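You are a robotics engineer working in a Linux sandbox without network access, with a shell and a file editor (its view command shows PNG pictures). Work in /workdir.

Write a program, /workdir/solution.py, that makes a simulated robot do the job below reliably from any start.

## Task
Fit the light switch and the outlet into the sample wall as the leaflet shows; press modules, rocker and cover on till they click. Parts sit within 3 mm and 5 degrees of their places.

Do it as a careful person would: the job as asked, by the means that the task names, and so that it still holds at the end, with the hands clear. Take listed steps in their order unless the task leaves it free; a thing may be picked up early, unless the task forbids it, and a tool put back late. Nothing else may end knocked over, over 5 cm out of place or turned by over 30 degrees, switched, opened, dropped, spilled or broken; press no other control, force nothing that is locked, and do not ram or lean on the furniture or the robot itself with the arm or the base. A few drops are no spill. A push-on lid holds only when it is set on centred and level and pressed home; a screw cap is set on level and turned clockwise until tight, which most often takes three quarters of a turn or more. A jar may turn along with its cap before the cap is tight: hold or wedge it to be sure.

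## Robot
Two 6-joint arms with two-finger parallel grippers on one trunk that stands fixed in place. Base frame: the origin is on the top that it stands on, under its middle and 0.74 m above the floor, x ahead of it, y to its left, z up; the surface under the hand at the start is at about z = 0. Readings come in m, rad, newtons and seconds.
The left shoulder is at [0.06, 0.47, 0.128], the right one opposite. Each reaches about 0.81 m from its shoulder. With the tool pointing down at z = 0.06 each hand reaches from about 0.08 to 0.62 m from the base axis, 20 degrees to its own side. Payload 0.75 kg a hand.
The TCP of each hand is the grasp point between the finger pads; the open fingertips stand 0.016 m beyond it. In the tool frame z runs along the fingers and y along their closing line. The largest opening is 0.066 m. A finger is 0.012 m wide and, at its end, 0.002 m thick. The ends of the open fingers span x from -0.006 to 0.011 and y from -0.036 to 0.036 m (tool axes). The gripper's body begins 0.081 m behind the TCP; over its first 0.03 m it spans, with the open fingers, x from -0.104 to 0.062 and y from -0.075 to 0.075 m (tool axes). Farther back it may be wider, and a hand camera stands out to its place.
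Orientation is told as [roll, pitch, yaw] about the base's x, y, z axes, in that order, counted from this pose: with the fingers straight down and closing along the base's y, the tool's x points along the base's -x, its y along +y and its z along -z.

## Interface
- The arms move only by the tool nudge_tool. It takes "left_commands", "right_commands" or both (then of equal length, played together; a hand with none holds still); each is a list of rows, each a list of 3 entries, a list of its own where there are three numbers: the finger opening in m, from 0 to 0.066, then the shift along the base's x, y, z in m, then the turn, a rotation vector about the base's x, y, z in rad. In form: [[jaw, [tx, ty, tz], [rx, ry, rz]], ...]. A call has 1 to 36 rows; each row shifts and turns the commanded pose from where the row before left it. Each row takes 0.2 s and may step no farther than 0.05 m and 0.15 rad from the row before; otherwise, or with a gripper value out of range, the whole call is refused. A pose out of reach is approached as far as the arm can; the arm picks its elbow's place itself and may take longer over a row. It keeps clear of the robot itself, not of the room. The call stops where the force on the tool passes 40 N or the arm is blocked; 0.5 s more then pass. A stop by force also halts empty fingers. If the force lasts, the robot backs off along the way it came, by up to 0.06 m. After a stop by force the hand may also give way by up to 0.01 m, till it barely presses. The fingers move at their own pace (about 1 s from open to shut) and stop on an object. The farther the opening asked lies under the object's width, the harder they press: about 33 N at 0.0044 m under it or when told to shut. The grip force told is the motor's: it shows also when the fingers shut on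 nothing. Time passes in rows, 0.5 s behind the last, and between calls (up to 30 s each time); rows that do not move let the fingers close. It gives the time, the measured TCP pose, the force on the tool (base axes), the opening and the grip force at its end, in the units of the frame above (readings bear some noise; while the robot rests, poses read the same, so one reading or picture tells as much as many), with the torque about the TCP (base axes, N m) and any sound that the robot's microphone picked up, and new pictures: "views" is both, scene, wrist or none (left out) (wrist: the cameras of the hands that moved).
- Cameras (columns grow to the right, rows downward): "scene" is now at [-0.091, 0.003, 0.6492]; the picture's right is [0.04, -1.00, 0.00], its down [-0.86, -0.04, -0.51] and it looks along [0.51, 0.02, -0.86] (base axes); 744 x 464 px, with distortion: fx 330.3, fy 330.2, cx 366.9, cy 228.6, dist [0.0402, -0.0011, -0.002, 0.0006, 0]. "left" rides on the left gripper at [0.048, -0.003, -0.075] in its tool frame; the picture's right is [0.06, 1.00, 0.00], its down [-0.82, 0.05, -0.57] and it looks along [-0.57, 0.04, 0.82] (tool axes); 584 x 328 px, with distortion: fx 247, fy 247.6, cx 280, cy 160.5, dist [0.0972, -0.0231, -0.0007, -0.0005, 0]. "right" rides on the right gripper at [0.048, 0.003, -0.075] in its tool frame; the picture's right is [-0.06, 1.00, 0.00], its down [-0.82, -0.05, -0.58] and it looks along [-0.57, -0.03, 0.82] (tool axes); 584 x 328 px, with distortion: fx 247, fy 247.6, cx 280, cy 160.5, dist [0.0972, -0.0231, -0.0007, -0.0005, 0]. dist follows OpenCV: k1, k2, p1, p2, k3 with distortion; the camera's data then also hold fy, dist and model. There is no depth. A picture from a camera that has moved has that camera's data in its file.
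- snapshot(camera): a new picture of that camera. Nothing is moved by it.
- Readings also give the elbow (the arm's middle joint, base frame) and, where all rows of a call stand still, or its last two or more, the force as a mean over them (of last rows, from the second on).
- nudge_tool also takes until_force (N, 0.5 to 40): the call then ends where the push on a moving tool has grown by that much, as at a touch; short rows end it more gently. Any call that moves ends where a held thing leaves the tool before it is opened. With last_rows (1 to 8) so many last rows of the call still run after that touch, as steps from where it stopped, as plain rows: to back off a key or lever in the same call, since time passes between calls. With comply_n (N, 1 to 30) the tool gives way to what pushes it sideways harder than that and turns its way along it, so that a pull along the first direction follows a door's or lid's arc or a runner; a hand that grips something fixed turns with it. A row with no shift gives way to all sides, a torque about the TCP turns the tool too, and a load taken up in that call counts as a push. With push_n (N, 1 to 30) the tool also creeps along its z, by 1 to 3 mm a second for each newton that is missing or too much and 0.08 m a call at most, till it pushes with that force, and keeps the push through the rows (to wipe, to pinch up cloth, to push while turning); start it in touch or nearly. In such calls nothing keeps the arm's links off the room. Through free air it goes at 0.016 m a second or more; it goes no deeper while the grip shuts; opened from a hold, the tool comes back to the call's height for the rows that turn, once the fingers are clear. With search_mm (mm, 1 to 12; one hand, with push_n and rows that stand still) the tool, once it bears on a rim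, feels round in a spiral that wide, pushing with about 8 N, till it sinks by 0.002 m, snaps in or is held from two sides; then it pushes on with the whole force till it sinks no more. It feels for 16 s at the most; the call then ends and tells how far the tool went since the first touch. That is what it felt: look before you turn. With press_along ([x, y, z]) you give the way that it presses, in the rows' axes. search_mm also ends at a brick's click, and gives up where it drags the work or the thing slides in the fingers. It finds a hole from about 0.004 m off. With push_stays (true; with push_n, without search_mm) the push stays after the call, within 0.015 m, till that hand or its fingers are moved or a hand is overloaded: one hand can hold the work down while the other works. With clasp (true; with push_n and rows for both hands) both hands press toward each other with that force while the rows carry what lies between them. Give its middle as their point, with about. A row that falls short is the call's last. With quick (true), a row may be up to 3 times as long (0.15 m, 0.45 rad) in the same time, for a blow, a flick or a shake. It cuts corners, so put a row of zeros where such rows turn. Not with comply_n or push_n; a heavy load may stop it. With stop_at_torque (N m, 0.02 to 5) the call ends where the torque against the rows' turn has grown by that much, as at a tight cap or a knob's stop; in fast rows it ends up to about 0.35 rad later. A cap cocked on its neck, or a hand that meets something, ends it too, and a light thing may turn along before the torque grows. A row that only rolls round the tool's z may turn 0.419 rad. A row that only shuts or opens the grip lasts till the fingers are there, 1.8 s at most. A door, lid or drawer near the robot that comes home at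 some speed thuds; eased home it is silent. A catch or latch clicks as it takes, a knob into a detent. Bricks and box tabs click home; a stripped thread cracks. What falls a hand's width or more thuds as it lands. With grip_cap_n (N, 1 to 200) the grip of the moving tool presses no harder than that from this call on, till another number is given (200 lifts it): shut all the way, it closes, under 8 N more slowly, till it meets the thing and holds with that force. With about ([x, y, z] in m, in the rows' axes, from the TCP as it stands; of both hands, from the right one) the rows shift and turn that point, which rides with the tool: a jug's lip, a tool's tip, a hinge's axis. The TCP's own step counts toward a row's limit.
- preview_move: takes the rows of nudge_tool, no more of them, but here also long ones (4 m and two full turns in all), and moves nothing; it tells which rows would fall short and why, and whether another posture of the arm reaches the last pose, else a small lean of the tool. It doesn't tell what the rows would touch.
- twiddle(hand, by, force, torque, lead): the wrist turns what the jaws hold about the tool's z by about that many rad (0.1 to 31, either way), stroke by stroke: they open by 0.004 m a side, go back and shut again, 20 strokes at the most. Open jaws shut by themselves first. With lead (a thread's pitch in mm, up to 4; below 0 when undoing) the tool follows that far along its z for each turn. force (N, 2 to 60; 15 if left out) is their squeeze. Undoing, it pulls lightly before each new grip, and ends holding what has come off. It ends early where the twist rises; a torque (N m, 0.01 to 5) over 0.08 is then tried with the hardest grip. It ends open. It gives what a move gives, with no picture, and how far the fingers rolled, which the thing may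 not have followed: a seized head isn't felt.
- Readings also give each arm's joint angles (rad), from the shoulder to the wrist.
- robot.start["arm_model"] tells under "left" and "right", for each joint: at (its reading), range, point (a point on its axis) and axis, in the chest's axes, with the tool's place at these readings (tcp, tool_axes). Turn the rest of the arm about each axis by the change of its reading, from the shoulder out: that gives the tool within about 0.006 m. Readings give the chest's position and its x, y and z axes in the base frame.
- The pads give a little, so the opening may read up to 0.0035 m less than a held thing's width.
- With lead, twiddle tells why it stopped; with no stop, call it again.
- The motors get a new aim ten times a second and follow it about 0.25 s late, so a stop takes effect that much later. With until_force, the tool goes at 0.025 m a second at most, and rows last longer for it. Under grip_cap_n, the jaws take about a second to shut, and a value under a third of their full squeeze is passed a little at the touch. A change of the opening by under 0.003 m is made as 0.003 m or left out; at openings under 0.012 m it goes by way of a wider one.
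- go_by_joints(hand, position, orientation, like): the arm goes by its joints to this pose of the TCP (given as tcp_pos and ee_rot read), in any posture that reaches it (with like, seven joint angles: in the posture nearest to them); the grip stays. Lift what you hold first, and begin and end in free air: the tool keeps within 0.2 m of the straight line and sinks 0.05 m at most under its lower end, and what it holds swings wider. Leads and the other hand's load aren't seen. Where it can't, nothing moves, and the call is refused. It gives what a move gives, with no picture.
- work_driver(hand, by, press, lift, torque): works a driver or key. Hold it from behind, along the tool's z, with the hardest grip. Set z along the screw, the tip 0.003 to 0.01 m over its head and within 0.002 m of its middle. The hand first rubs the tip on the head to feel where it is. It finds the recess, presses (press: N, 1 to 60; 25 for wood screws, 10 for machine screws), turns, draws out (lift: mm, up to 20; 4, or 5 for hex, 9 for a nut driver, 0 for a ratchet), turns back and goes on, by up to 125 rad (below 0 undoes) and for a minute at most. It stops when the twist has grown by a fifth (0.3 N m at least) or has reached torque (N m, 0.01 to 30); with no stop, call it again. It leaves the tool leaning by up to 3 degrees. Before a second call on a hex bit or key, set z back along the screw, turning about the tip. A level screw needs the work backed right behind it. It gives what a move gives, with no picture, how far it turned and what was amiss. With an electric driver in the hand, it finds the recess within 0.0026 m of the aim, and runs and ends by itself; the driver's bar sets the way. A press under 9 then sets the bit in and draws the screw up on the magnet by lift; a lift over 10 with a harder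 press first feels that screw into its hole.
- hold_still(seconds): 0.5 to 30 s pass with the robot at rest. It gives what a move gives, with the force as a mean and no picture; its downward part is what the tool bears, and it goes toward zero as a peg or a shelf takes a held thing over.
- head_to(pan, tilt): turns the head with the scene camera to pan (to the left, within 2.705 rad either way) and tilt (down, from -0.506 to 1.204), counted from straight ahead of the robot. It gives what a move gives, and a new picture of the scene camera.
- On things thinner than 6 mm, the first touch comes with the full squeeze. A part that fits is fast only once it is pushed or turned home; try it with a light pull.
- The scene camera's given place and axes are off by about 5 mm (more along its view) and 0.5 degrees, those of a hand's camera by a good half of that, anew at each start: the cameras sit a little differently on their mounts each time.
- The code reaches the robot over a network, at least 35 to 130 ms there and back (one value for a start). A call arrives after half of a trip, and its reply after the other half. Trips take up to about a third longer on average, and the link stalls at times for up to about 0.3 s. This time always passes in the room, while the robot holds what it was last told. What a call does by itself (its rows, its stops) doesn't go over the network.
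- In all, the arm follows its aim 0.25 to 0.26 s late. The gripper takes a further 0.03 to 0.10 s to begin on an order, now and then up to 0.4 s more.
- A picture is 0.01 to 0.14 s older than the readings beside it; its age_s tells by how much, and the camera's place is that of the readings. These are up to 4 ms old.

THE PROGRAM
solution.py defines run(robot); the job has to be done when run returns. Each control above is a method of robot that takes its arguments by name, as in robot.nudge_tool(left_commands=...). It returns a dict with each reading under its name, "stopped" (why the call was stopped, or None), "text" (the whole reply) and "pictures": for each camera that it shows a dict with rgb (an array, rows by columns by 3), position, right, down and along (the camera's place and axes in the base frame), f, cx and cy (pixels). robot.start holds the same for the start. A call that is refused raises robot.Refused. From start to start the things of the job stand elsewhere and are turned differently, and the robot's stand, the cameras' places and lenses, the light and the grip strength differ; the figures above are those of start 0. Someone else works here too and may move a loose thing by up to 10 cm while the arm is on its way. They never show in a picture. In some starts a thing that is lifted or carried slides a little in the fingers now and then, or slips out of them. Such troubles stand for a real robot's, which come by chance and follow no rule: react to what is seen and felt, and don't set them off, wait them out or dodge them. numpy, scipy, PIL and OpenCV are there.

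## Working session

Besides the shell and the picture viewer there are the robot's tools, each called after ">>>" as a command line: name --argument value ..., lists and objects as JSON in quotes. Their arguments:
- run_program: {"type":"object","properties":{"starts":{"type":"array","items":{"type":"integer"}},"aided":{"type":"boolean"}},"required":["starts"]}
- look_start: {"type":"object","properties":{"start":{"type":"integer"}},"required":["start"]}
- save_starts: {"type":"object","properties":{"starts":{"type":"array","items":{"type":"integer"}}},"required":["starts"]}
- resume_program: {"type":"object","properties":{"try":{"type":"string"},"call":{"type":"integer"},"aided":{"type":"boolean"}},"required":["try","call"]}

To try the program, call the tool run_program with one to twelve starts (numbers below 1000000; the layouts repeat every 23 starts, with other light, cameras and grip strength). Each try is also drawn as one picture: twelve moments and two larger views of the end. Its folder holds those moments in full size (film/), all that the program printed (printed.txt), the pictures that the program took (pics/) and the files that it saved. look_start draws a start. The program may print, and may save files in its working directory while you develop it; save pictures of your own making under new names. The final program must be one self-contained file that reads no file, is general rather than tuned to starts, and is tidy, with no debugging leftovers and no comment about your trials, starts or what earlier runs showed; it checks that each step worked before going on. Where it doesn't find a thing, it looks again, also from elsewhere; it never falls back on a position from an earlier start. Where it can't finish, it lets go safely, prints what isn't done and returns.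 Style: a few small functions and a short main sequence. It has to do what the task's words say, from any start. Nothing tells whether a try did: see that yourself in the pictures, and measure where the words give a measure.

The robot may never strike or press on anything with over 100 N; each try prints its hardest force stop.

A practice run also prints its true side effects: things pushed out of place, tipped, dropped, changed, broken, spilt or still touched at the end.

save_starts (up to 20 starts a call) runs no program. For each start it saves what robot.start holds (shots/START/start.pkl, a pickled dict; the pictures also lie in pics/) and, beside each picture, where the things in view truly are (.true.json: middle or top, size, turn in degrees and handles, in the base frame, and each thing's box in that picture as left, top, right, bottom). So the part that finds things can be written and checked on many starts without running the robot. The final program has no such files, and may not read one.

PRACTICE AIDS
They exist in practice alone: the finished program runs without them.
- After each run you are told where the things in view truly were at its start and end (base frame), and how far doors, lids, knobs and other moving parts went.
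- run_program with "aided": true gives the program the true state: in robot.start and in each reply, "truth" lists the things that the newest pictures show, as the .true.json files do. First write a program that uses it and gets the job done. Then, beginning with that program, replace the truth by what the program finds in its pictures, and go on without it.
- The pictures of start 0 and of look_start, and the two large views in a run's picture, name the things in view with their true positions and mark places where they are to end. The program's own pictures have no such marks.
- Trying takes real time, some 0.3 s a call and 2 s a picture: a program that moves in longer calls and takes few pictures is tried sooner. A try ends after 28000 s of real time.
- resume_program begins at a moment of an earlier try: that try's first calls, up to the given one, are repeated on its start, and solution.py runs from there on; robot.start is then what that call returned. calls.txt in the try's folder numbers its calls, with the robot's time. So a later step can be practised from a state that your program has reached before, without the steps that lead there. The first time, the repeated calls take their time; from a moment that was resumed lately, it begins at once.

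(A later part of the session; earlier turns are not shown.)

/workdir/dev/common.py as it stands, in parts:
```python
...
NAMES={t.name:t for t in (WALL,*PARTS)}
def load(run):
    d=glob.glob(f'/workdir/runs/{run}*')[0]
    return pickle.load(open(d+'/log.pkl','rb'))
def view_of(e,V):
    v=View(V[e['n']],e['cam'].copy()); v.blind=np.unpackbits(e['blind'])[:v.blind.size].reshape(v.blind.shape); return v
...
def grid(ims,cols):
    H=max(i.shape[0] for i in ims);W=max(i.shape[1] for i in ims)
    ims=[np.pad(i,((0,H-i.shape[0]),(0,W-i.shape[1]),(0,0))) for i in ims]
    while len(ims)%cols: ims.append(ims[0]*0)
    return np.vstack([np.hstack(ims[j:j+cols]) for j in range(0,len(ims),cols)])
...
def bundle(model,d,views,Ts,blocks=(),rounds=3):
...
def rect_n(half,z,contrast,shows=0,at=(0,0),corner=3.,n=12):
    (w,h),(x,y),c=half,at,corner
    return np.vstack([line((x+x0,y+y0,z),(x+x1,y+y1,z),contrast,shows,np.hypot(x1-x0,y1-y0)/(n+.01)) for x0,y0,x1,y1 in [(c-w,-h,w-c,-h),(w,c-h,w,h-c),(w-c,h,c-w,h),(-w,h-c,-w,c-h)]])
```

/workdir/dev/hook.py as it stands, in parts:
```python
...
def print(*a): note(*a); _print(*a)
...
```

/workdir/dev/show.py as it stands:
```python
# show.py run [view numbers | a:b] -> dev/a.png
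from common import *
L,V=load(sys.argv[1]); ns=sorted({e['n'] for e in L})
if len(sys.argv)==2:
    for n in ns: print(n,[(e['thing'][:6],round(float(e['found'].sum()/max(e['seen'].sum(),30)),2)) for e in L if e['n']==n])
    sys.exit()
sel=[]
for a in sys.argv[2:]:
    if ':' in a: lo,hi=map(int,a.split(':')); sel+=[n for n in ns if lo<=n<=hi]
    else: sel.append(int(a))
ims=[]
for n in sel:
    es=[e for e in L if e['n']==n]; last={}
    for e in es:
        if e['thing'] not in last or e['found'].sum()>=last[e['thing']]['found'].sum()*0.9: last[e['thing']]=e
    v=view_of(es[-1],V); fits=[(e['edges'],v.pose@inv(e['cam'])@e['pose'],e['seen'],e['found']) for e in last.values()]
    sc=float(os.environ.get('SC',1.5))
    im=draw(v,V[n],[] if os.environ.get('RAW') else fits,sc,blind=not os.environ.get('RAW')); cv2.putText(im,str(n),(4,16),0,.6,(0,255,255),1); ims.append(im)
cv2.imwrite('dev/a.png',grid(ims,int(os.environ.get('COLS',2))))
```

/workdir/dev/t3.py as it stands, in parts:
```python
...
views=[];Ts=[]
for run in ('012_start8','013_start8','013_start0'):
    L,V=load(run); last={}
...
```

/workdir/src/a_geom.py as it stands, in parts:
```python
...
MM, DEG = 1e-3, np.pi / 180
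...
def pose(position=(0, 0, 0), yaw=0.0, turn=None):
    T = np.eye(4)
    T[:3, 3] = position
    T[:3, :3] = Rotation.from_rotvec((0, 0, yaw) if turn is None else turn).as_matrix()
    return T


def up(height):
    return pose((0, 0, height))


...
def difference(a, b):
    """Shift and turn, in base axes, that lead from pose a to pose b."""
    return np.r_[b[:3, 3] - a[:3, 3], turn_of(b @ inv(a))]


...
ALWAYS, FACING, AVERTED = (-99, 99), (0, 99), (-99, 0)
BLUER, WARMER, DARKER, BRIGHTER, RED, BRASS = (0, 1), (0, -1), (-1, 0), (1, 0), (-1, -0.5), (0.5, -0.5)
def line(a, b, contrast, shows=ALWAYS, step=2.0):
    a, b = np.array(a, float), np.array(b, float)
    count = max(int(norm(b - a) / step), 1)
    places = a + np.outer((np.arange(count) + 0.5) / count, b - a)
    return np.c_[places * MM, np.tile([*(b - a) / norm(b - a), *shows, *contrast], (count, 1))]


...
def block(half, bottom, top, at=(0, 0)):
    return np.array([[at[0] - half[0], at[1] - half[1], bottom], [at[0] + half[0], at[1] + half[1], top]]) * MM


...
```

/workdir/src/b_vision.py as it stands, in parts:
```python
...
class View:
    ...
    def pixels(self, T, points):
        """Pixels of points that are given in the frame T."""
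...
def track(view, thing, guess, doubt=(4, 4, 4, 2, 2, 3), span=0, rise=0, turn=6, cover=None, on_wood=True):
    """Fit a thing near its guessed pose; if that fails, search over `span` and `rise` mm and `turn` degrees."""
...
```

```bash
cd /workdir; for s in 0 2 3; do echo "== $s"; grep -v -e lower -e settle runs/014_start$s/notes.txt | cut -c1-150 | grep -v "spot \(frame\|rocker\|cover\)" | tail -28; done
```

```text
== 0
[12]   wall 1.0 81 [ 0.   -0.09 -0.12 -0.07  0.1  -0.04] [0.35 0.11 0.14 0.16 0.29 0.19]
[12]     off [-0.61 -0.23  2.13  0.59  0.11 -0.25]
[12]     down [ 0.05  0.1  -2.    0.25 -0.24 -0.19]
[12]     press 15 9.4 [-3.8, 3.7, 9.0] [300.65  80.84  28.09] [0.06 0.26 0.  ] False
[12]     press 15 16.9 [0.6, -2.7, 17.4] [300.66  80.55  27.89] [0.06 0.26 0.  ] False
[12]     press 20 18.6 [-1.7, 0.0, 18.6] [300.56  80.65  27.79] [0.06 0.26 0.  ] False
[12]   !! left snap None 85.5
[12]     press 25 22.0 [-4.9, 5.1, 22.1] [300.07  81.04  26.9 ] [ 0.17  0.15 -0.  ] True
[13]   wall 1.0 104 [ 0.4   0.33  0.06  0.01 -0.09  0.11] [0.1  0.12 0.12 0.2  0.09 0.14]
[13]   check switch module 0.74 [ 0.07 -0.25 -0.05 -0.54  0.06 -0.14] [0.07 0.09 0.26 0.47 0.41 0.19]
[13] FITTED switch module True
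[13] fetch outlet module right False 0.444 0.575 27.7
[14]   see outlet module 0.59 [ 3.7  -1.52  1.39 -1.32  1.39 -0.4 ]
[14] TROUBLE the outlet module is not where it was seen
[15] spot outlet module 0.95 [ 282.5 -145. ]
[15] fetch outlet module right False 0.444 0.575 103.7
[16]   see outlet module 0.59 [ 3.71 -1.41  1.47 -1.75  0.53 -0.58]
[16] TROUBLE the outlet module is not where it was seen
[17] spot outlet module 0.97 [ 282.5 -145. ]
[17] fetch outlet module right False 0.444 0.575 117.0
[18]   see outlet module 0.58 [ 2.81 -1.58  1.78 -1.45  2.33 -0.13]
[18] TROUBLE the outlet module is not where it was seen
[19] spot outlet module 0.95 [ 282.5 -145. ]
[19] fetch outlet module right False 0.444 0.575 130.2
[20]   see outlet module 0.6 [ 3.75 -1.5   1.17 -1.81  0.48 -0.58]
[20] TROUBLE the outlet module is not where it was seen
[20] ['switch module']
[20] real 102 cpu 14
== 2
[4]   wall 0.88 410 [ 1.08 21.49 -9.01  4.63  0.05 -1.73] [0.13 0.07 0.13 0.13 0.07 0.05]
[5]   wall 0.89 442 [ 1.96 -3.01 -9.24 -3.2  -2.52  2.24] [0.11 0.07 0.14 0.14 0.07 0.05]
[5] fetch switch module left False 0.464 0.502 19.4
[6]   see switch module 0.83 [ 6.81 -0.74  1.   -0.   -1.72  2.9 ]
[6]   key [0.82 0.06]
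[7]   see switch module 0.77 [ 0.86  0.6   0.11 -0.44  0.01 -0.24]
[8]   see switch module 0.73 [-0.26  0.45 -0.61  0.05  0.1   0.  ]
[8]   width 0.047 0.048
[9]   held 0.85 [ 0.42  0.05  0.35 -0.02 -0.3   0.17] [  0.67   0.05 -27.95]
[10]   held 0.37 [ 8.59  0.51 -7.53  1.86 -6.69 -1.34] [  9.25   0.56 -35.48]
[10] TROUBLE the switch module is not seen in the fingers
[11] spot switch module 0.97 [162.5  -7.5]
[11] spot outlet module 0.98 [ 427.5 -157.5]
[11] fetch switch module left False 0.53 0.502 70.1
[12]   see switch module 0.52 [ 4.57 -1.86  2.06  1.28  0.87  2.76]
[12] TROUBLE the switch module is not where it was seen
[13] spot switch module 0.97 [162.5  -7.5]
[13] spot outlet module 0.98 [ 427.5 -157.5]
[13] fetch switch module left False 0.53 0.502 84.6
[14]   see switch module 0.47 [ 5.66 -1.62  1.14  0.33 -0.71  2.38]
[14] TROUBLE the switch module is not where it was seen
[15] spot switch module 0.97 [162.5  -7.5]
[15] spot outlet module 0.98 [ 427.5 -157.5]
[15] fetch switch module left False 0.53 0.502 99.3
[16]   see switch module 0.52 [ 5.06 -1.7   2.04  1.25  0.42  2.87]
[16] TROUBLE the switch module is not where it was seen
[16] []
[16] real 82 cpu 16
== 3
[1] calibrate left 0.9880952380952381
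[2] calibrate right 0.9404761904761905
[3] spot switch module 0.9 [372.5 195. ]
[3] spot outlet module 0.98 [ 417.5 -280. ]
[4]   wall 0.85 443 [ 1.61  9.04 -3.63  1.57  3.88  3.19] [0.13 0.09 0.13 0.16 0.07 0.05]
[5]   wall 0.89 439 [ 0.05 -6.89  0.81 -0.46  0.61  0.56] [0.1  0.07 0.12 0.13 0.06 0.05]
[5] fetch switch module left False 0.465 0.576 19.6
[6]   see switch module 0.57 [-2.96 -6.79  3.36  0.46 -0.33 -1.7 ]
[6] TROUBLE the switch module is not where it was seen
[7] spot switch module 0.9 [372.5 195. ]
[7] spot outlet module 0.98 [ 417.5 -280. ]
[7] fetch switch module left False 0.465 0.576 44.3
[8]   see switch module 0.56 [-2.76 -6.55  2.79  0.49 -0.28 -1.67]
[8] TROUBLE the switch module is not where it was seen
[9] spot switch module 0.9 [372.5 195. ]
[9] spot outlet module 0.98 [ 417.5 -280. ]
[9] fetch switch module left False 0.465 0.576 64.5
[10]   see switch module 0.57 [-2.78 -6.93  3.73  0.13 -0.74 -1.67]
[10] TROUBLE the switch module is not where it was seen
[11] spot switch module 0.9 [372.5 195. ]
[11] spot outlet module 0.98 [ 417.5 -280. ]
[11] fetch switch module left False 0.465 0.576 84.8
[12]   see switch module 0.57 [-3.31 -7.41  2.09 -1.94 -0.26 -1.18]
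[12] TROUBLE the switch module is not where it was seen
[12] []
[12] real 70 cpu 14
```

```bash
cd /workdir && python3 dev/show.py 014_start0 14 && cp dev/a.png /tmp/1.png && python3 dev/show.py 014_start2 10 12 && cp dev/a.png /tmp/2.png && python3 dev/show.py 014_start3 6 && python3 - <<'E'
import cv2,numpy as np
a,b,c=[cv2.imread(p) for p in ('/tmp/1.png','/tmp/2.png','dev/a.png')]
w=b.shape[1]//2
cv2.imwrite('dev/a.png',np.vstack([np.hstack([a[:,:w],c[:,:w]]),b]))
E
```

```text
(no output)
```

View /workdir/dev/a.png

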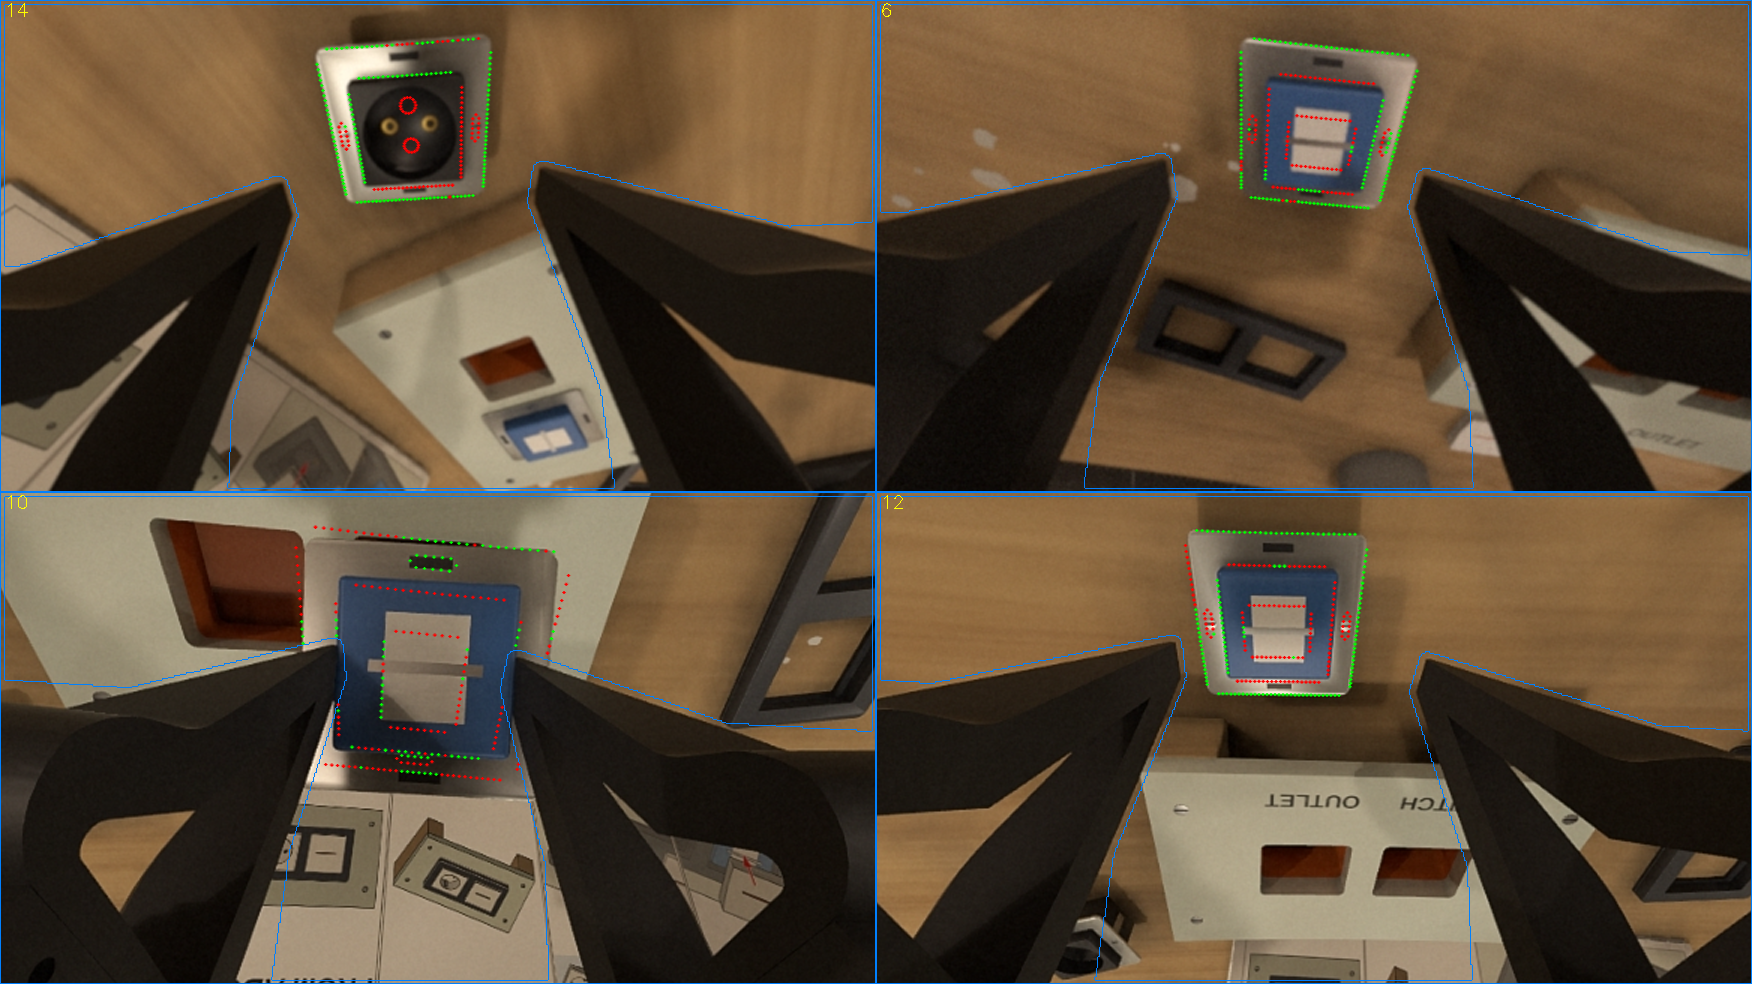

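```bash
cd /workdir && cat > dev/t2.py <<'E'
from common import *
L,V=load(sys.argv[1]); n=int(sys.argv[2])
e=[e for e in L if e['n']==n][0]; v=view_of(e,V); th=NAMES[e['thing']]; z=th.grip_z*MM
out=[]
for ax in (0,1):
  for lean in (0,7,-7,14,-14,21,-21):
    t=np.zeros(3); t[ax]=lean*DEG
    g=e['guess']@up(z)@pose(turn=t)@up(-z)
    f=track(v,th,g,(4,4,4,5,5,3),8,8,2,on_wood=False)
    d=inv(e['guess']@up(z))@f.pose@up(z)
    out.append((round(f.share,2),ax,lean,difference(np.eye(4),d)*U))
for o in sorted(out,key=lambda o:-o[0])[:5]: print(*o)
E
cd dev && python3 t2.py 014_start2 10; cd ..; grep -e held -e CAUGHT -e TROUBLE -e fetch -e '!!' -e check runs/014_start1/notes.txt | cut -c1-130 | awk '!/held/ || ($3+0<0.7) || /-?[0-9]{1,2}\.[0-9]+ .*\] \[/' | head -90
```

```text
0.91 0 14 [-0.12  1.85 -3.53 32.64  2.11  0.72]
0.91 0 21 [-0.12  1.85 -3.52 32.64  2.09  0.71]
0.4 0 -21 [  0.1    7.17   0.98 -21.88   0.58   1.02]
0.4 1 -7 [  0.98   5.44 -12.18  -2.08  -1.04  -1.66]
0.39 0 7 [ 0.25  5.16 -7.5   5.93  2.81 -0.76]
[5] fetch switch module left False 0.434 0.574 19.3
[9]   held 0.91 [-0.43 -0.01  1.34 -0.18  0.29 -0.28] [ -1.05  -0.01 -28.22]
[10]   held 0.83 [ 0.24 -0.28 -0.32 -0.46 -0.22 -0.15] [ -0.81  -0.3  -28.54]
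[11]   held 0.87 [ 0.37 -0.42 -0.25 -0.58 -0.66 -0.1 ] [ -0.45  -0.72 -28.79]
[12]   held 0.9 [ 0.12  0.21 -0.2   0.27 -0.09  0.13] [ -0.33  -0.51 -28.99]
[12]   !! left snap None 79.1
[13]   check switch module 0.82 [-0.13  0.04  0.18 -0.37  0.33  0.4 ] [0.09 0.09 0.23 0.43 0.3  0.18]
[13] fetch outlet module right False 0.364 0.504 27.6
[15] TROUBLE the outlet module is not where it was seen
[16] fetch outlet module right False 0.317 0.504 97.6
[20]   held 0.88 [-0.   -0.08 -0.27 -0.   -0.1  -0.16] [  0.53  -0.08 -28.51]
[21]   held 0.75 [ 0.12  0.09 -0.03  0.11 -0.35 -0.05] [  0.65   0.01 -28.53]
[22]   held 0.89 [-0.1   0.22 -0.12  0.55  0.25  0.23] [  0.55   0.23 -28.66]
[23]   held 0.89 [-0.15 -0.16  0.19 -0.35  0.16 -0.11] [  0.4    0.07 -28.46]
[24]   held 0.89 [ 0.13  0.14 -0.19  0.35 -0.12  0.08] [  0.53   0.22 -28.65]
[24]   !! right snap None 154.4
[25]   check outlet module 0.84 [ 0.16 -0.49  0.24 -0.69 -0.04 -0.69] [0.11 0.09 0.23 0.4  0.39 0.18]
[25] fetch frame left True 0.334 0.596 93.9
[29]   held 0.81 [-0.    0.17  0.02  0.51  0.25  0.24] [ 0.07  0.17 -3.55]
[33]   held 0.9 [-0.15 -0.02 -0.33  0.24  0.19 -0.02] [ 0.   -0.02 -3.18]
[34]   held 0.96 [ 0.01  0.01 -0.   -0.02 -0.03  0.01] [ 0.01 -0.02 -3.18]
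[35]   held 0.86 [-0.04 -0.01 -0.01 -0.    0.08 -0.03] [-0.03 -0.03 -3.19]
[35] CAUGHT frame [-0.45 -0.94 -8.29 -0.16  0.37 -0.06]
[36]   held 0.88 [ 0.08 -0.05  0.01 -0.64  0.69 -0.04] [ 0.05 -0.08 -3.18]
[36] CAUGHT frame [-0.95  0.   -6.05 -0.04 -0.47  0.08]
[37]   held 0.94 [-0.36 -0.08  0.28 -0.57  3.36  0.01] [-0.31 -0.16 -2.9 ]
[37] CAUGHT frame [ 0.46 -0.25 -8.    0.13  0.58  0.  ]
[38]   held 0.92 [ 0.07  0.02  0.03  0.12 -0.68 -0.15] [-0.24 -0.14 -2.87]
[38] CAUGHT frame [-1.47 -1.25 -8.31 -0.26  0.38 -0.02]
[39]   held 0.91 [-0.01  0.02  0.02  0.06  0.25  0.12] [-0.25 -0.12 -2.85]
[39] CAUGHT frame [-0.13 -0.79 -7.57  0.37 -0.48 -0.01]
[40]   held 0.86 [ 0.09 -0.07  0.02 -0.47 -0.73 -0.07] [-0.16 -0.19 -2.83]
[41]   check frame 1.0 [ 0.04  0.14  0.81  0.08 -0.38 -0.04] [0.06 0.04 0.09 0.19 0.12 0.06]
[41] fetch rocker right False 0.314 0.553 322.2
[45]   held 0.94 [ 0.3  -0.02  0.13  0.5   0.21 -0.15] [-0.03 -0.02 -5.02]
[46]   held 0.92 [ 0.05 -0.04  0.14 -0.27 -0.23 -0.06] [ 0.02 -0.06 -4.88]
[47]   held 0.97 [-0.01  0.09  0.53  0.4  -1.61  0.19] [ 0.01  0.03 -4.35]
[47] CAUGHT rocker [ 0.42 -0.01 -9.26 -0.4  -0.33  0.01]
[48]   held 0.93 [ 0.08 -0.08 -0.45 -0.27  0.23 -0.17] [ 0.09 -0.05 -4.79]
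[48] CAUGHT rocker [ 0.45 -0.98 -8.77  0.74  0.62 -0.29]
[49]   held 0.92 [ 0.07  0.01 -0.02  0.05 -0.58  0.02] [ 0.16 -0.04 -4.82]
[49] CAUGHT rocker [ 0.45  0.13 -7.2   0.64 -0.68  0.09]
[50]   held 0.92 [ 0.34  0.02 -0.4   0.01 -2.96 -0.01] [ 0.5  -0.02 -5.22]
[50] CAUGHT rocker [-1.23 -0.01 -9.46  1.14  0.18  0.12]
[51]   held 0.98 [-0.02  0.01  0.28  0.05 -1.08 -0.02] [ 0.48 -0.02 -4.94]
[51] CAUGHT rocker [ 0.45 -1.15 -9.25 -0.18  0.39  0.06]
[52]   held 0.93 [ 0.02 -0.   -0.12  0.    0.21 -0.02] [ 0.5  -0.02 -5.07]
[52] CAUGHT rocker [-0.16 -0.27 -8.37  0.08 -0.17 -0.14]
[52] TROUBLE the rocker does not go into its opening
[53] fetch rocker right False 0.527 0.553 448.5
[57]   held 0.95 [ 0.24 -0.06  0.19 -0.27  0.23  0.1 ] [-0.69 -0.06 -3.88]
[58]   held 0.89 [ 0.03  0.04  0.78  0.05 -1.99 -0.02] [-0.66 -0.03 -3.1 ]
[59]   held 0.91 [ 0.02  0.01 -0.56  0.19  1.43  0.06] [-0.64 -0.02 -3.66]
[59] CAUGHT rocker [ 0.27 -0.13 -8.45  0.2   0.27  0.02]
[60]   held 0.94 [-0.02 -0.   -0.03 -0.02 -0.08 -0.05] [-0.67 -0.03 -3.69]
[60] CAUGHT rocker [ 0.01 -0.35 -8.97  0.29  0.05  0.08]
[61]   held 0.96 [ 0.07  0.09  0.31  0.47 -1.    0.17] [-0.6   0.07 -3.38]
[61] CAUGHT rocker [ 0.71 -0.37 -9.31  0.78 -0.44  0.04]
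[62]   held 0.97 [ 0.12 -0.06 -0.17 -0.28 -0.78 -0.2 ] [-0.48  0.   -3.55]
[62] CAUGHT rocker [-1.33 -0.48 -8.55 -0.62 -0.1   0.14]
[63]   held 0.92 [ 0.01  0.03  0.64  0.03 -1.67  0.07] [-0.47  0.04 -2.91]
[63] CAUGHT rocker [-0.26 -0.96 -9.44  1.14 -0.64 -0.03]
[64]   held 0.94 [ 0.3  -0.08 -0.54 -0.26 -1.23 -0.16] [-0.17 -0.04 -3.45]
[64] CAUGHT rocker [-0.06  0.52 -6.73  0.86 -0.38 -0.26]
[64] TROUBLE the rocker does not go into its opening
[65] fetch rocker right False 0.529 0.553 595.7
[69]   held 0.92 [ 0.42 -0.04  0.37 -0.05  0.18 -0.15] [ 0.54 -0.04 -4.39]
[70]   held 0.92 [-0.    0.04  0.04  0.18  0.06 -0.02] [ 0.53 -0.01 -4.35]
[71]   held 0.79 [ 0.    0.    0.16  0.03 -0.38  0.02] [ 0.54 -0.   -4.19]
[71] CAUGHT rocker [ 0.24 -0.86 -8.98  0.56  0.14 -0.42]
[72]   held 0.96 [ 0.07  0.11  0.46  0.53 -1.63  0.2 ] [ 0.61  0.11 -3.73]
[72] CAUGHT rocker [-0.4   0.26 -6.19  0.83 -0.26 -0.1 ]
[73]   held 0.92 [-0.   -0.11 -0.45 -0.46  1.03 -0.18] [ 0.61  0.   -4.18]
[73] CAUGHT rocker [ 0.9   0.12 -9.6   0.8   0.54 -0.07]
[74]   held 0.92 [-0.   -0.01 -0.04 -0.11  0.1  -0.01] [ 0.61 -0.01 -4.22]
[74] CAUGHT rocker [-1.68 -0.76 -8.65  0.16 -0.22  0.06]
[75]   held 0.92 [ 0.05  0.13  0.66  0.52 -1.64  0.24] [ 0.65  0.12 -3.56]
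[75] CAUGHT rocker [  0.02  -0.99 -10.     0.28   0.25   0.05]
[76]   held 0.92 [ 0.15 -0.1  -0.5  -0.31 -0.25 -0.22] [ 0.8   0.02 -4.06]
[76] CAUGHT rocker [-0.13  0.56 -4.99  0.09 -0.17 -0.12]
[76] TROUBLE the rocker does not go into its opening
[77] fetch rocker right False 0.529 0.553 735.4
[81]   held 0.95 [ 0.68 -0.06  0.52 -0.2   0.05 -0.16] [ 0.01 -0.06 -4.  ]
[82]   held 0.91 [ 0.03  0.01 -0.02  0.03 -0.17  0.  ] [ 0.05 -0.05 -4.02]
[83]   held 0.93 [-0.04  0.02  0.16  0.04 -0.04  0.01] [ 0.01 -0.03 -3.86]
[84]   check rocker 1.0 [ 0.01 -0.71  1.45  0.38 -0.28 -0.23] [0.25 0.06 0.24 0.64 0.71 0.21]
[84]   !! right snap None 792.1
[85]   check rocker 1.0 [-0.21 -0.5   0.12  0.48 -0.45  0.38] [0.27 0.07 0.26 0.69 0.78 0.21]
[85] fetch cover right False 0.415 0.499 795.9
[89]   held 0.85 [-0.81  0.07  0.42 -0.2   1.22 -0.66] [ -0.73   0.07 -13.36]
```

```bash
cd /workdir && python3 dev/show.py 014_start2 6 9 && cp dev/a.png /tmp/1.png && python3 dev/show.py 014_start1 47 49 && python3 - <<'E'
import cv2,numpy as np
a,b=[cv2.imread(p) for p in ('/tmp/1.png','dev/a.png')]
cv2.imwrite('dev/a.png',np.vstack([a,b]))
E
grep -E '^\[(46|47|48|49)\]' runs/014_start1/notes.txt | cut -c1-130; grep -c CAUGHT runs/014_start[45]/notes.txt; grep -e CAUGHT -e TROUB -e check runs/014_start[45]/notes.txt | cut -c16-120
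```

```text
[46]   held 0.92 [ 0.05 -0.04  0.14 -0.27 -0.23 -0.06] [ 0.02 -0.06 -4.88]
[46]   wall 0.94 144 [ 1.22 -0.66  0.08  0.02 -0.43 -0.13] [0.06 0.12 0.15 0.14 0.09 0.09]
[46]     settle 1 [-0.3   0.19 -0.18  0.68  0.29 -0.05]
[47]   held 0.97 [-0.01  0.09  0.53  0.4  -1.61  0.19] [ 0.01  0.03 -4.35]
[47]   wall 0.87 125 [ 0.12 -0.41 -0.19  0.13 -0.04  0.09] [0.14 0.11 0.13 0.12 0.11 0.1 ]
[47]     off [-0.16 -0.21 -0.83 -0.69 -0.15 -0.16]
[47]     settle 0 [-0.16 -0.21 -0.83 -0.69 -0.15 -0.16]
[47]     lower [ 0.57  0.19 -9.56 -0.39 -0.45  0.13] [-2.7, -5.5, 4.0]
[47]     lower [ 0.57  0.19 -9.56 -0.39 -0.45  0.13] [-2.2, -5.1, 5.6]
[47]     lower [ 0.42 -0.01 -9.26 -0.4  -0.33  0.01] [-2.3, -5.8, 8.2]
[47] CAUGHT rocker [ 0.42 -0.01 -9.26 -0.4  -0.33  0.01]
[47]     settle 2 [-0.38 -0.12  1.68  0.18  0.24 -0.01]
[48]   held 0.93 [ 0.08 -0.08 -0.45 -0.27  0.23 -0.17] [ 0.09 -0.05 -4.79]
[48]   wall 0.83 125 [ 0.12  0.03  0.4   0.06 -0.1  -0.03] [0.13 0.11 0.12 0.12 0.1  0.1 ]
[48]     off [-0.35 -0.17  2.47  0.47  0.42  0.12]
[48]     settle 0 [-0.35 -0.17  2.47  0.47  0.42  0.12]
[48]     lower [ 0.74 -0.93 -8.51  0.29  0.14 -0.04] [-1.4, -4.5, 1.0]
[48]     lower [ 0.74 -0.93 -8.51  0.29  0.14 -0.04] [-2.6, -5.5, 2.1]
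[48]     lower [ 0.79 -0.77 -8.63  0.47  0.07  0.25] [-4.8, -9.0, 3.7]
[48]     lower [ 0.68 -0.77 -8.63  0.47  0.07  0.19] [-1.1, -1.0, 6.7]
[48]     lower [ 0.45 -0.98 -8.77  0.74  0.62 -0.29] [-2.9, -3.9, 9.4]
[48] CAUGHT rocker [ 0.45 -0.98 -8.77  0.74  0.62 -0.29]
[48]     settle 8 [ 0.74  0.22  1.36 -0.45 -0.39  0.22]
[49]   held 0.92 [ 0.07  0.01 -0.02  0.05 -0.58  0.02] [ 0.16 -0.04 -4.82]
[49]   wall 0.89 127 [ 0.05  0.01 -0.13  0.    0.14  0.02] [0.14 0.11 0.12 0.12 0.1  0.11]
[49]     off [ 0.83  0.16  1.17 -1.02 -0.29  0.21]
[49]     settle 6 [ 0.14  0.01 -2.04  0.01 -0.06  0.13]
[49]     lower [  0.65  -1.13 -10.92  -0.11  -0.4    0.09] [-4.4, -10.1, -2.4]
[49]     lower [ 1.18 -1.09 -9.83  0.   -0.55 -0.19] [-0.7, -3.1, 1.3]
[49]     lower [-0.91 -0.41 -8.86  0.23  0.02 -0.16] [0.1, -0.8, 2.5]
[49]     lower [-0.9  -0.41 -8.86  0.23  0.01 -0.05] [-2.1, -5.0, 3.2]
[49]     lower [-0.63 -0.43 -8.85  0.18 -0.17  0.08] [1.5, 1.9, 7.0]
[49]     lower [-0.63 -0.43 -8.65  0.18 -0.17  0.08] [-2.8, -7.7, 4.4]
[49]     lower [-0.37 -0.41 -8.16  0.24 -0.34  0.08] [-1.8, -8.0, 6.0]
[49]     lower [-0.29 -0.31 -7.69  0.52 -0.57  0.08] [-2.9, -8.2, 8.0]
[49]     lower [-0.35  0.13 -7.2   0.64 -0.68  0.09] [2.4, 3.1, 13.6]
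[49] CAUGHT rocker [ 0.45  0.13 -7.2   0.64 -0.68  0.09]
[49]     settle 2 [ 0.06 -0.33  1.74  0.17  0.41 -0.06]
runs/014_start4/notes.txt:0
runs/014_start5/notes.txt:5
/notes.txt:[12]   check switch module 0.86 [ 0.09 -0.05  0.31 -0.18 -0.01  0.28] [0.08 0.07 0.22 0.37 0.3
/notes.txt:[19]   check outlet module 0.87 [ 0.14 -0.54  0.15 -0.77 -0.1  -0.51] [0.09 0.09 0.2  0.4  0.3
/notes.txt:[30]   check frame 1.0 [ 0.13  0.08  0.56  0.1  -0.29  0.14] [0.07 0.05 0.08 0.18 0.13 0.06]
/notes.txt:[38]   check rocker 1.0 [-0.44 -1.08  2.31  0.35  0.01 -0.41] [0.35 0.07 0.27 0.71 0.9  0.22]
/notes.txt:[39]   check rocker 1.0 [-0.32 -0.71  0.87  0.64  0.02 -0.2 ] [0.33 0.07 0.26 0.73 0.91 0.21]
/notes.txt:[46]   check cover 1.0 [-0.23  0.17  0.44 -0.19 -0.2  -0.02] [0.12 0.08 0.24 0.53 0.44 0.23]
/notes.txt:[47]   check cover 1.0 [-0.22  0.1  -1.01 -0.   -0.14 -0.3 ] [0.12 0.08 0.25 0.53 0.43 0.24]
/notes.txt:[12]   check switch module 0.82 [-0.06  0.06  0.39 -0.38  0.08  0.56] [0.09 0.09 0.22 0.43 0.3
/notes.txt:[24]   check outlet module 0.91 [0.17 0.14 0.27 0.74 0.06 0.38] [0.09 0.09 0.2  0.39 0.34 0.17
/notes.txt:[30] CAUGHT frame [-0.73  0.62 -7.95  0.32 -0.58  0.02]
/notes.txt:[31] CAUGHT frame [-0.69  0.74 -8.32  0.58 -0.27  0.06]
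/notes.txt:[33]   check frame 0.98 [-0.19 -0.11  5.45 -0.14  6.82  0.27] [0.06 0.27 0.12 0.41 0.13 0.15]
/notes.txt:[43] TROUBLE the wall is not seen from the hand
/notes.txt:[50] CAUGHT rocker [-0.66 -0.01 -8.08 -0.09 -0.4   0.2 ]
/notes.txt:[51] CAUGHT rocker [-0.7   0.45 -7.89  0.1  -0.12 -0.01]
/notes.txt:[53]   check rocker 0.99 [-0.54  1.04  2.66 -0.32  0.04  0.5 ] [0.32 0.07 0.27 0.71 0.91 0.21]
/notes.txt:[54]   check rocker 1.0 [-0.18  0.82  1.24 -0.66 -0.    0.03] [0.33 0.07 0.26 0.7  0.91 0.21]
/notes.txt:[64] CAUGHT cover [ 0.51 -0.47 -7.44  0.11 -0.07 -0.08]
/notes.txt:[66]   check cover 1.0 [-0.08 -0.09  1.23  0.37 -0.24  0.49] [0.12 0.08 0.23 0.55 0.45 0.23]
/notes.txt:[67]   check cover 1.0 [-0.16 -0.26 -0.78 -0.2   0.03  0.95] [0.12 0.08 0.23 0.52 0.43 0.23]
```

View /workdir/dev/a.png

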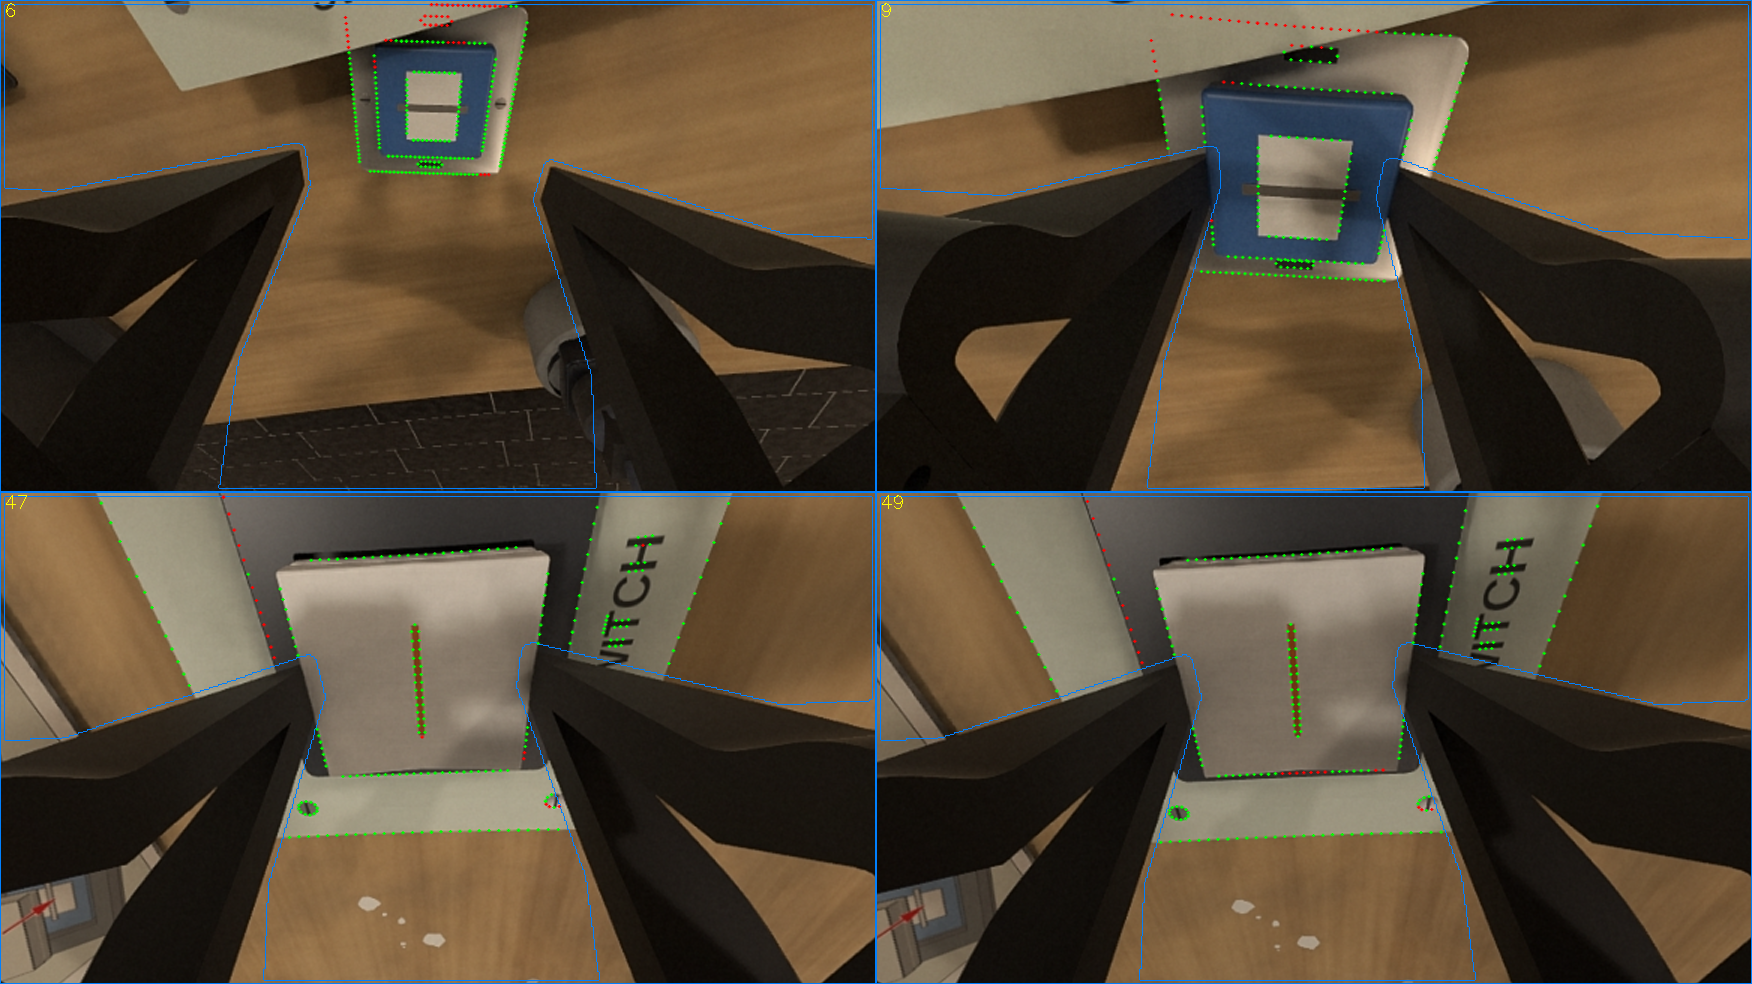

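```bash
cd /workdir
cat > dev/t4.py <<'E'
from common import *
ims=[]
for run,ns in (('014_start1',(43,44,45,47,84,85)),):
    L,V=load(run)
    for n in ns:
        e=[e for e in L if e['n']==n and e['thing']=='rocker'][-1]; v=view_of(e,V)
        c=v.pixels(e['pose'],np.array([[0,0,.008]]))[0]; r=np.ptp(v.pixels(e['pose'],e['edges'][:,:3])[:,0])*.6
        M=np.array([[300/r,0,300-c[0]*300/r],[0,300/r,300-c[1]*300/r]])
        im=cv2.warpAffine(V[n]['rgb'].astype(np.uint8)[...,::-1],M,(600,560),flags=cv2.INTER_CUBIC)
        ims.append((255*(im/255.)**.7).astype(np.uint8))
cv2.imwrite('a.png',grid(ims,3))
E
cd dev && python3 t4.py
```

```text
(no output)
```

View /workdir/dev/a.png

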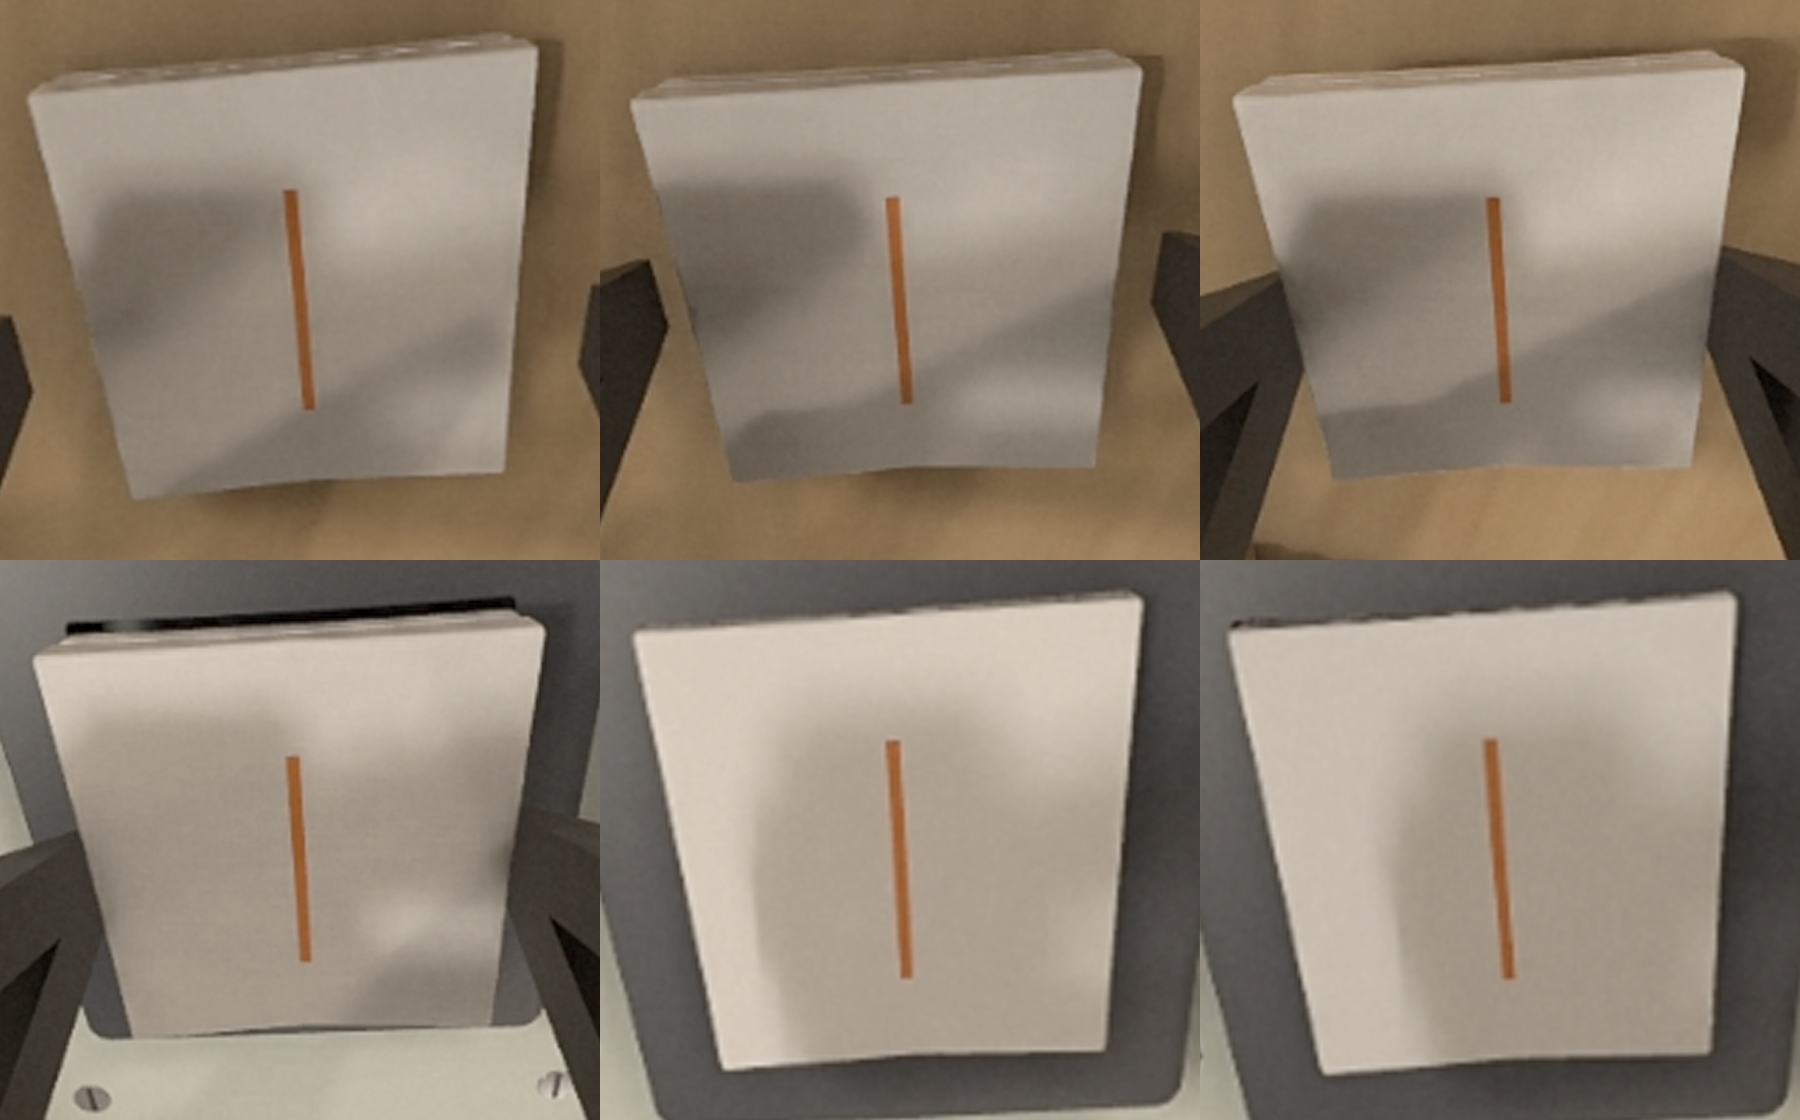

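```bash
cd /workdir && cat > dev/t5.py <<'E'
from common import *
views=[];Ts=[]
for run in ('013_start8','014_start1','014_start4','014_start5'):
    L,V=load(run); last={}
    for e in L:
        if e['thing']=='rocker' and e['on_wood'] and e['found'].sum()>.8*e['seen'].sum(): 
            if e['n'] not in last or e['found'].sum()>=last[e['n']]['found'].sum(): last[e['n']]=e
    for e in list(last.values())[:8]: views.append(view_of(e,V)); Ts.append(e['pose'])
print(len(views))
def ln(a,b,c,sh,n): return line(a,b,c,sh,norm(np.subtract(b,a))/(n+.01))
def vee(hx,hy,top,val,c,sh):
    P=[(-hx+3,-hy,top),(hx-3,-hy,top)],[(hx,3-hy,top-(top-val)*3/hy),(hx,0,val)],[(hx,0,val),(hx,hy-3,top-(top-val)*3/hy)]
    return np.vstack([ln(np.multiply(a,(s,s,1)),np.multiply(b,(s,s,1)),c,sh,24 if i==0 else 12) for s in (1,-1) for i,(a,b) in enumerate(P)])
def model(d):
    return np.vstack([vee(27.5,d['hy'],11,d['val'],BLUER,AVERTED),vee(27.5,d['hy'],d['nz'],d['nz']-11+d['val'],BRIGHTER,(0.25,99)),rect_n((d['fx'],d['fy']),0,BLUER,FACING,n=24),
      ln((-14,-d['w'],d['rz']),(14,-d['w'],d['rz']),RED,ALWAYS,14),ln((14,d['w'],d['rz']),(-14,d['w'],d['rz']),RED,ALWAYS,14),
      ln((d['l'],-.3,d['rz']),(d['l'],.3,d['rz']),RED,ALWAYS,2),ln((-d['l'],.3,d['rz']),(-d['l'],-.3,d['rz']),RED,ALWAYS,2)])
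d=dict(hy=27.5,val=9.7,nz=11,fx=27,fy=27,w=.8,rz=9.8,l=15)
d,Ts,fits=bundle(model,d,views,Ts,[block((27.5,27.5),0,9.5)])
for v,T in zip(views,Ts): print((inv(T)@v.pose)[:3,3]*1e3,end=' ')
E
cd dev && python3 t5.py
```

```text
28
{'hy': 27.47, 'val': 9.05, 'nz': 11.0, 'fx': 27.53, 'fy': 27.55, 'w': 0.81, 'rz': 9.64, 'l': 15.1} 0.0814590607943057 [np.float64(1.0), np.float64(1.0), np.float64(1.0), np.float64(1.0), np.float64(1.0), np.float64(1.0), np.float64(1.0), np.float64(1.0), np.float64(1.0), np.float64(0.99), np.float64(0.99), np.float64(1.0), np.float64(1.0), np.float64(1.0), np.float64(1.0), np.float64(1.0), np.float64(1.0), np.float64(1.0), np.float64(0.99), np.float64(1.0), np.float64(1.0), np.float64(1.0), np.float64(1.0), np.float64(1.0), np.float64(0.98), np.float64(0.99), np.float64(1.0), np.float64(1.0)]
[-58.52   1.24 172.06] [-48.37   6.78 108.98] [-46.75   2.75  98.62] [-44.56   5.08  97.92] [ 60.98   3.24 174.74] [  5.31  46.42 113.98] [ -0.6   49.18 100.35] [  0.05  49.56 102.72] [  5.88  51.31 176.1 ] [-43.29   2.81 108.45] [-44.44   3.95  94.57] [-43.33   4.12  92.47] [ -5.5   54.03 170.73] [-40.88   6.64 106.16] [-44.15   4.23 100.93] [-42.71   3.27  91.37] [ -2.4   57.42 184.39] [-42.76   5.68 110.41] [-47.03   2.07  97.61] [-47.35   2.37  93.77] [-55.36  -2.12 171.21] [-44.05   3.38 105.36] [-40.75   4.1   93.63] [-40.85   3.33  90.19] [ 58.46  -5.58 169.81] [ 47.27  -1.45 104.92] [ 42.85  -0.66 102.95] [44.29  0.07 93.38] 
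```

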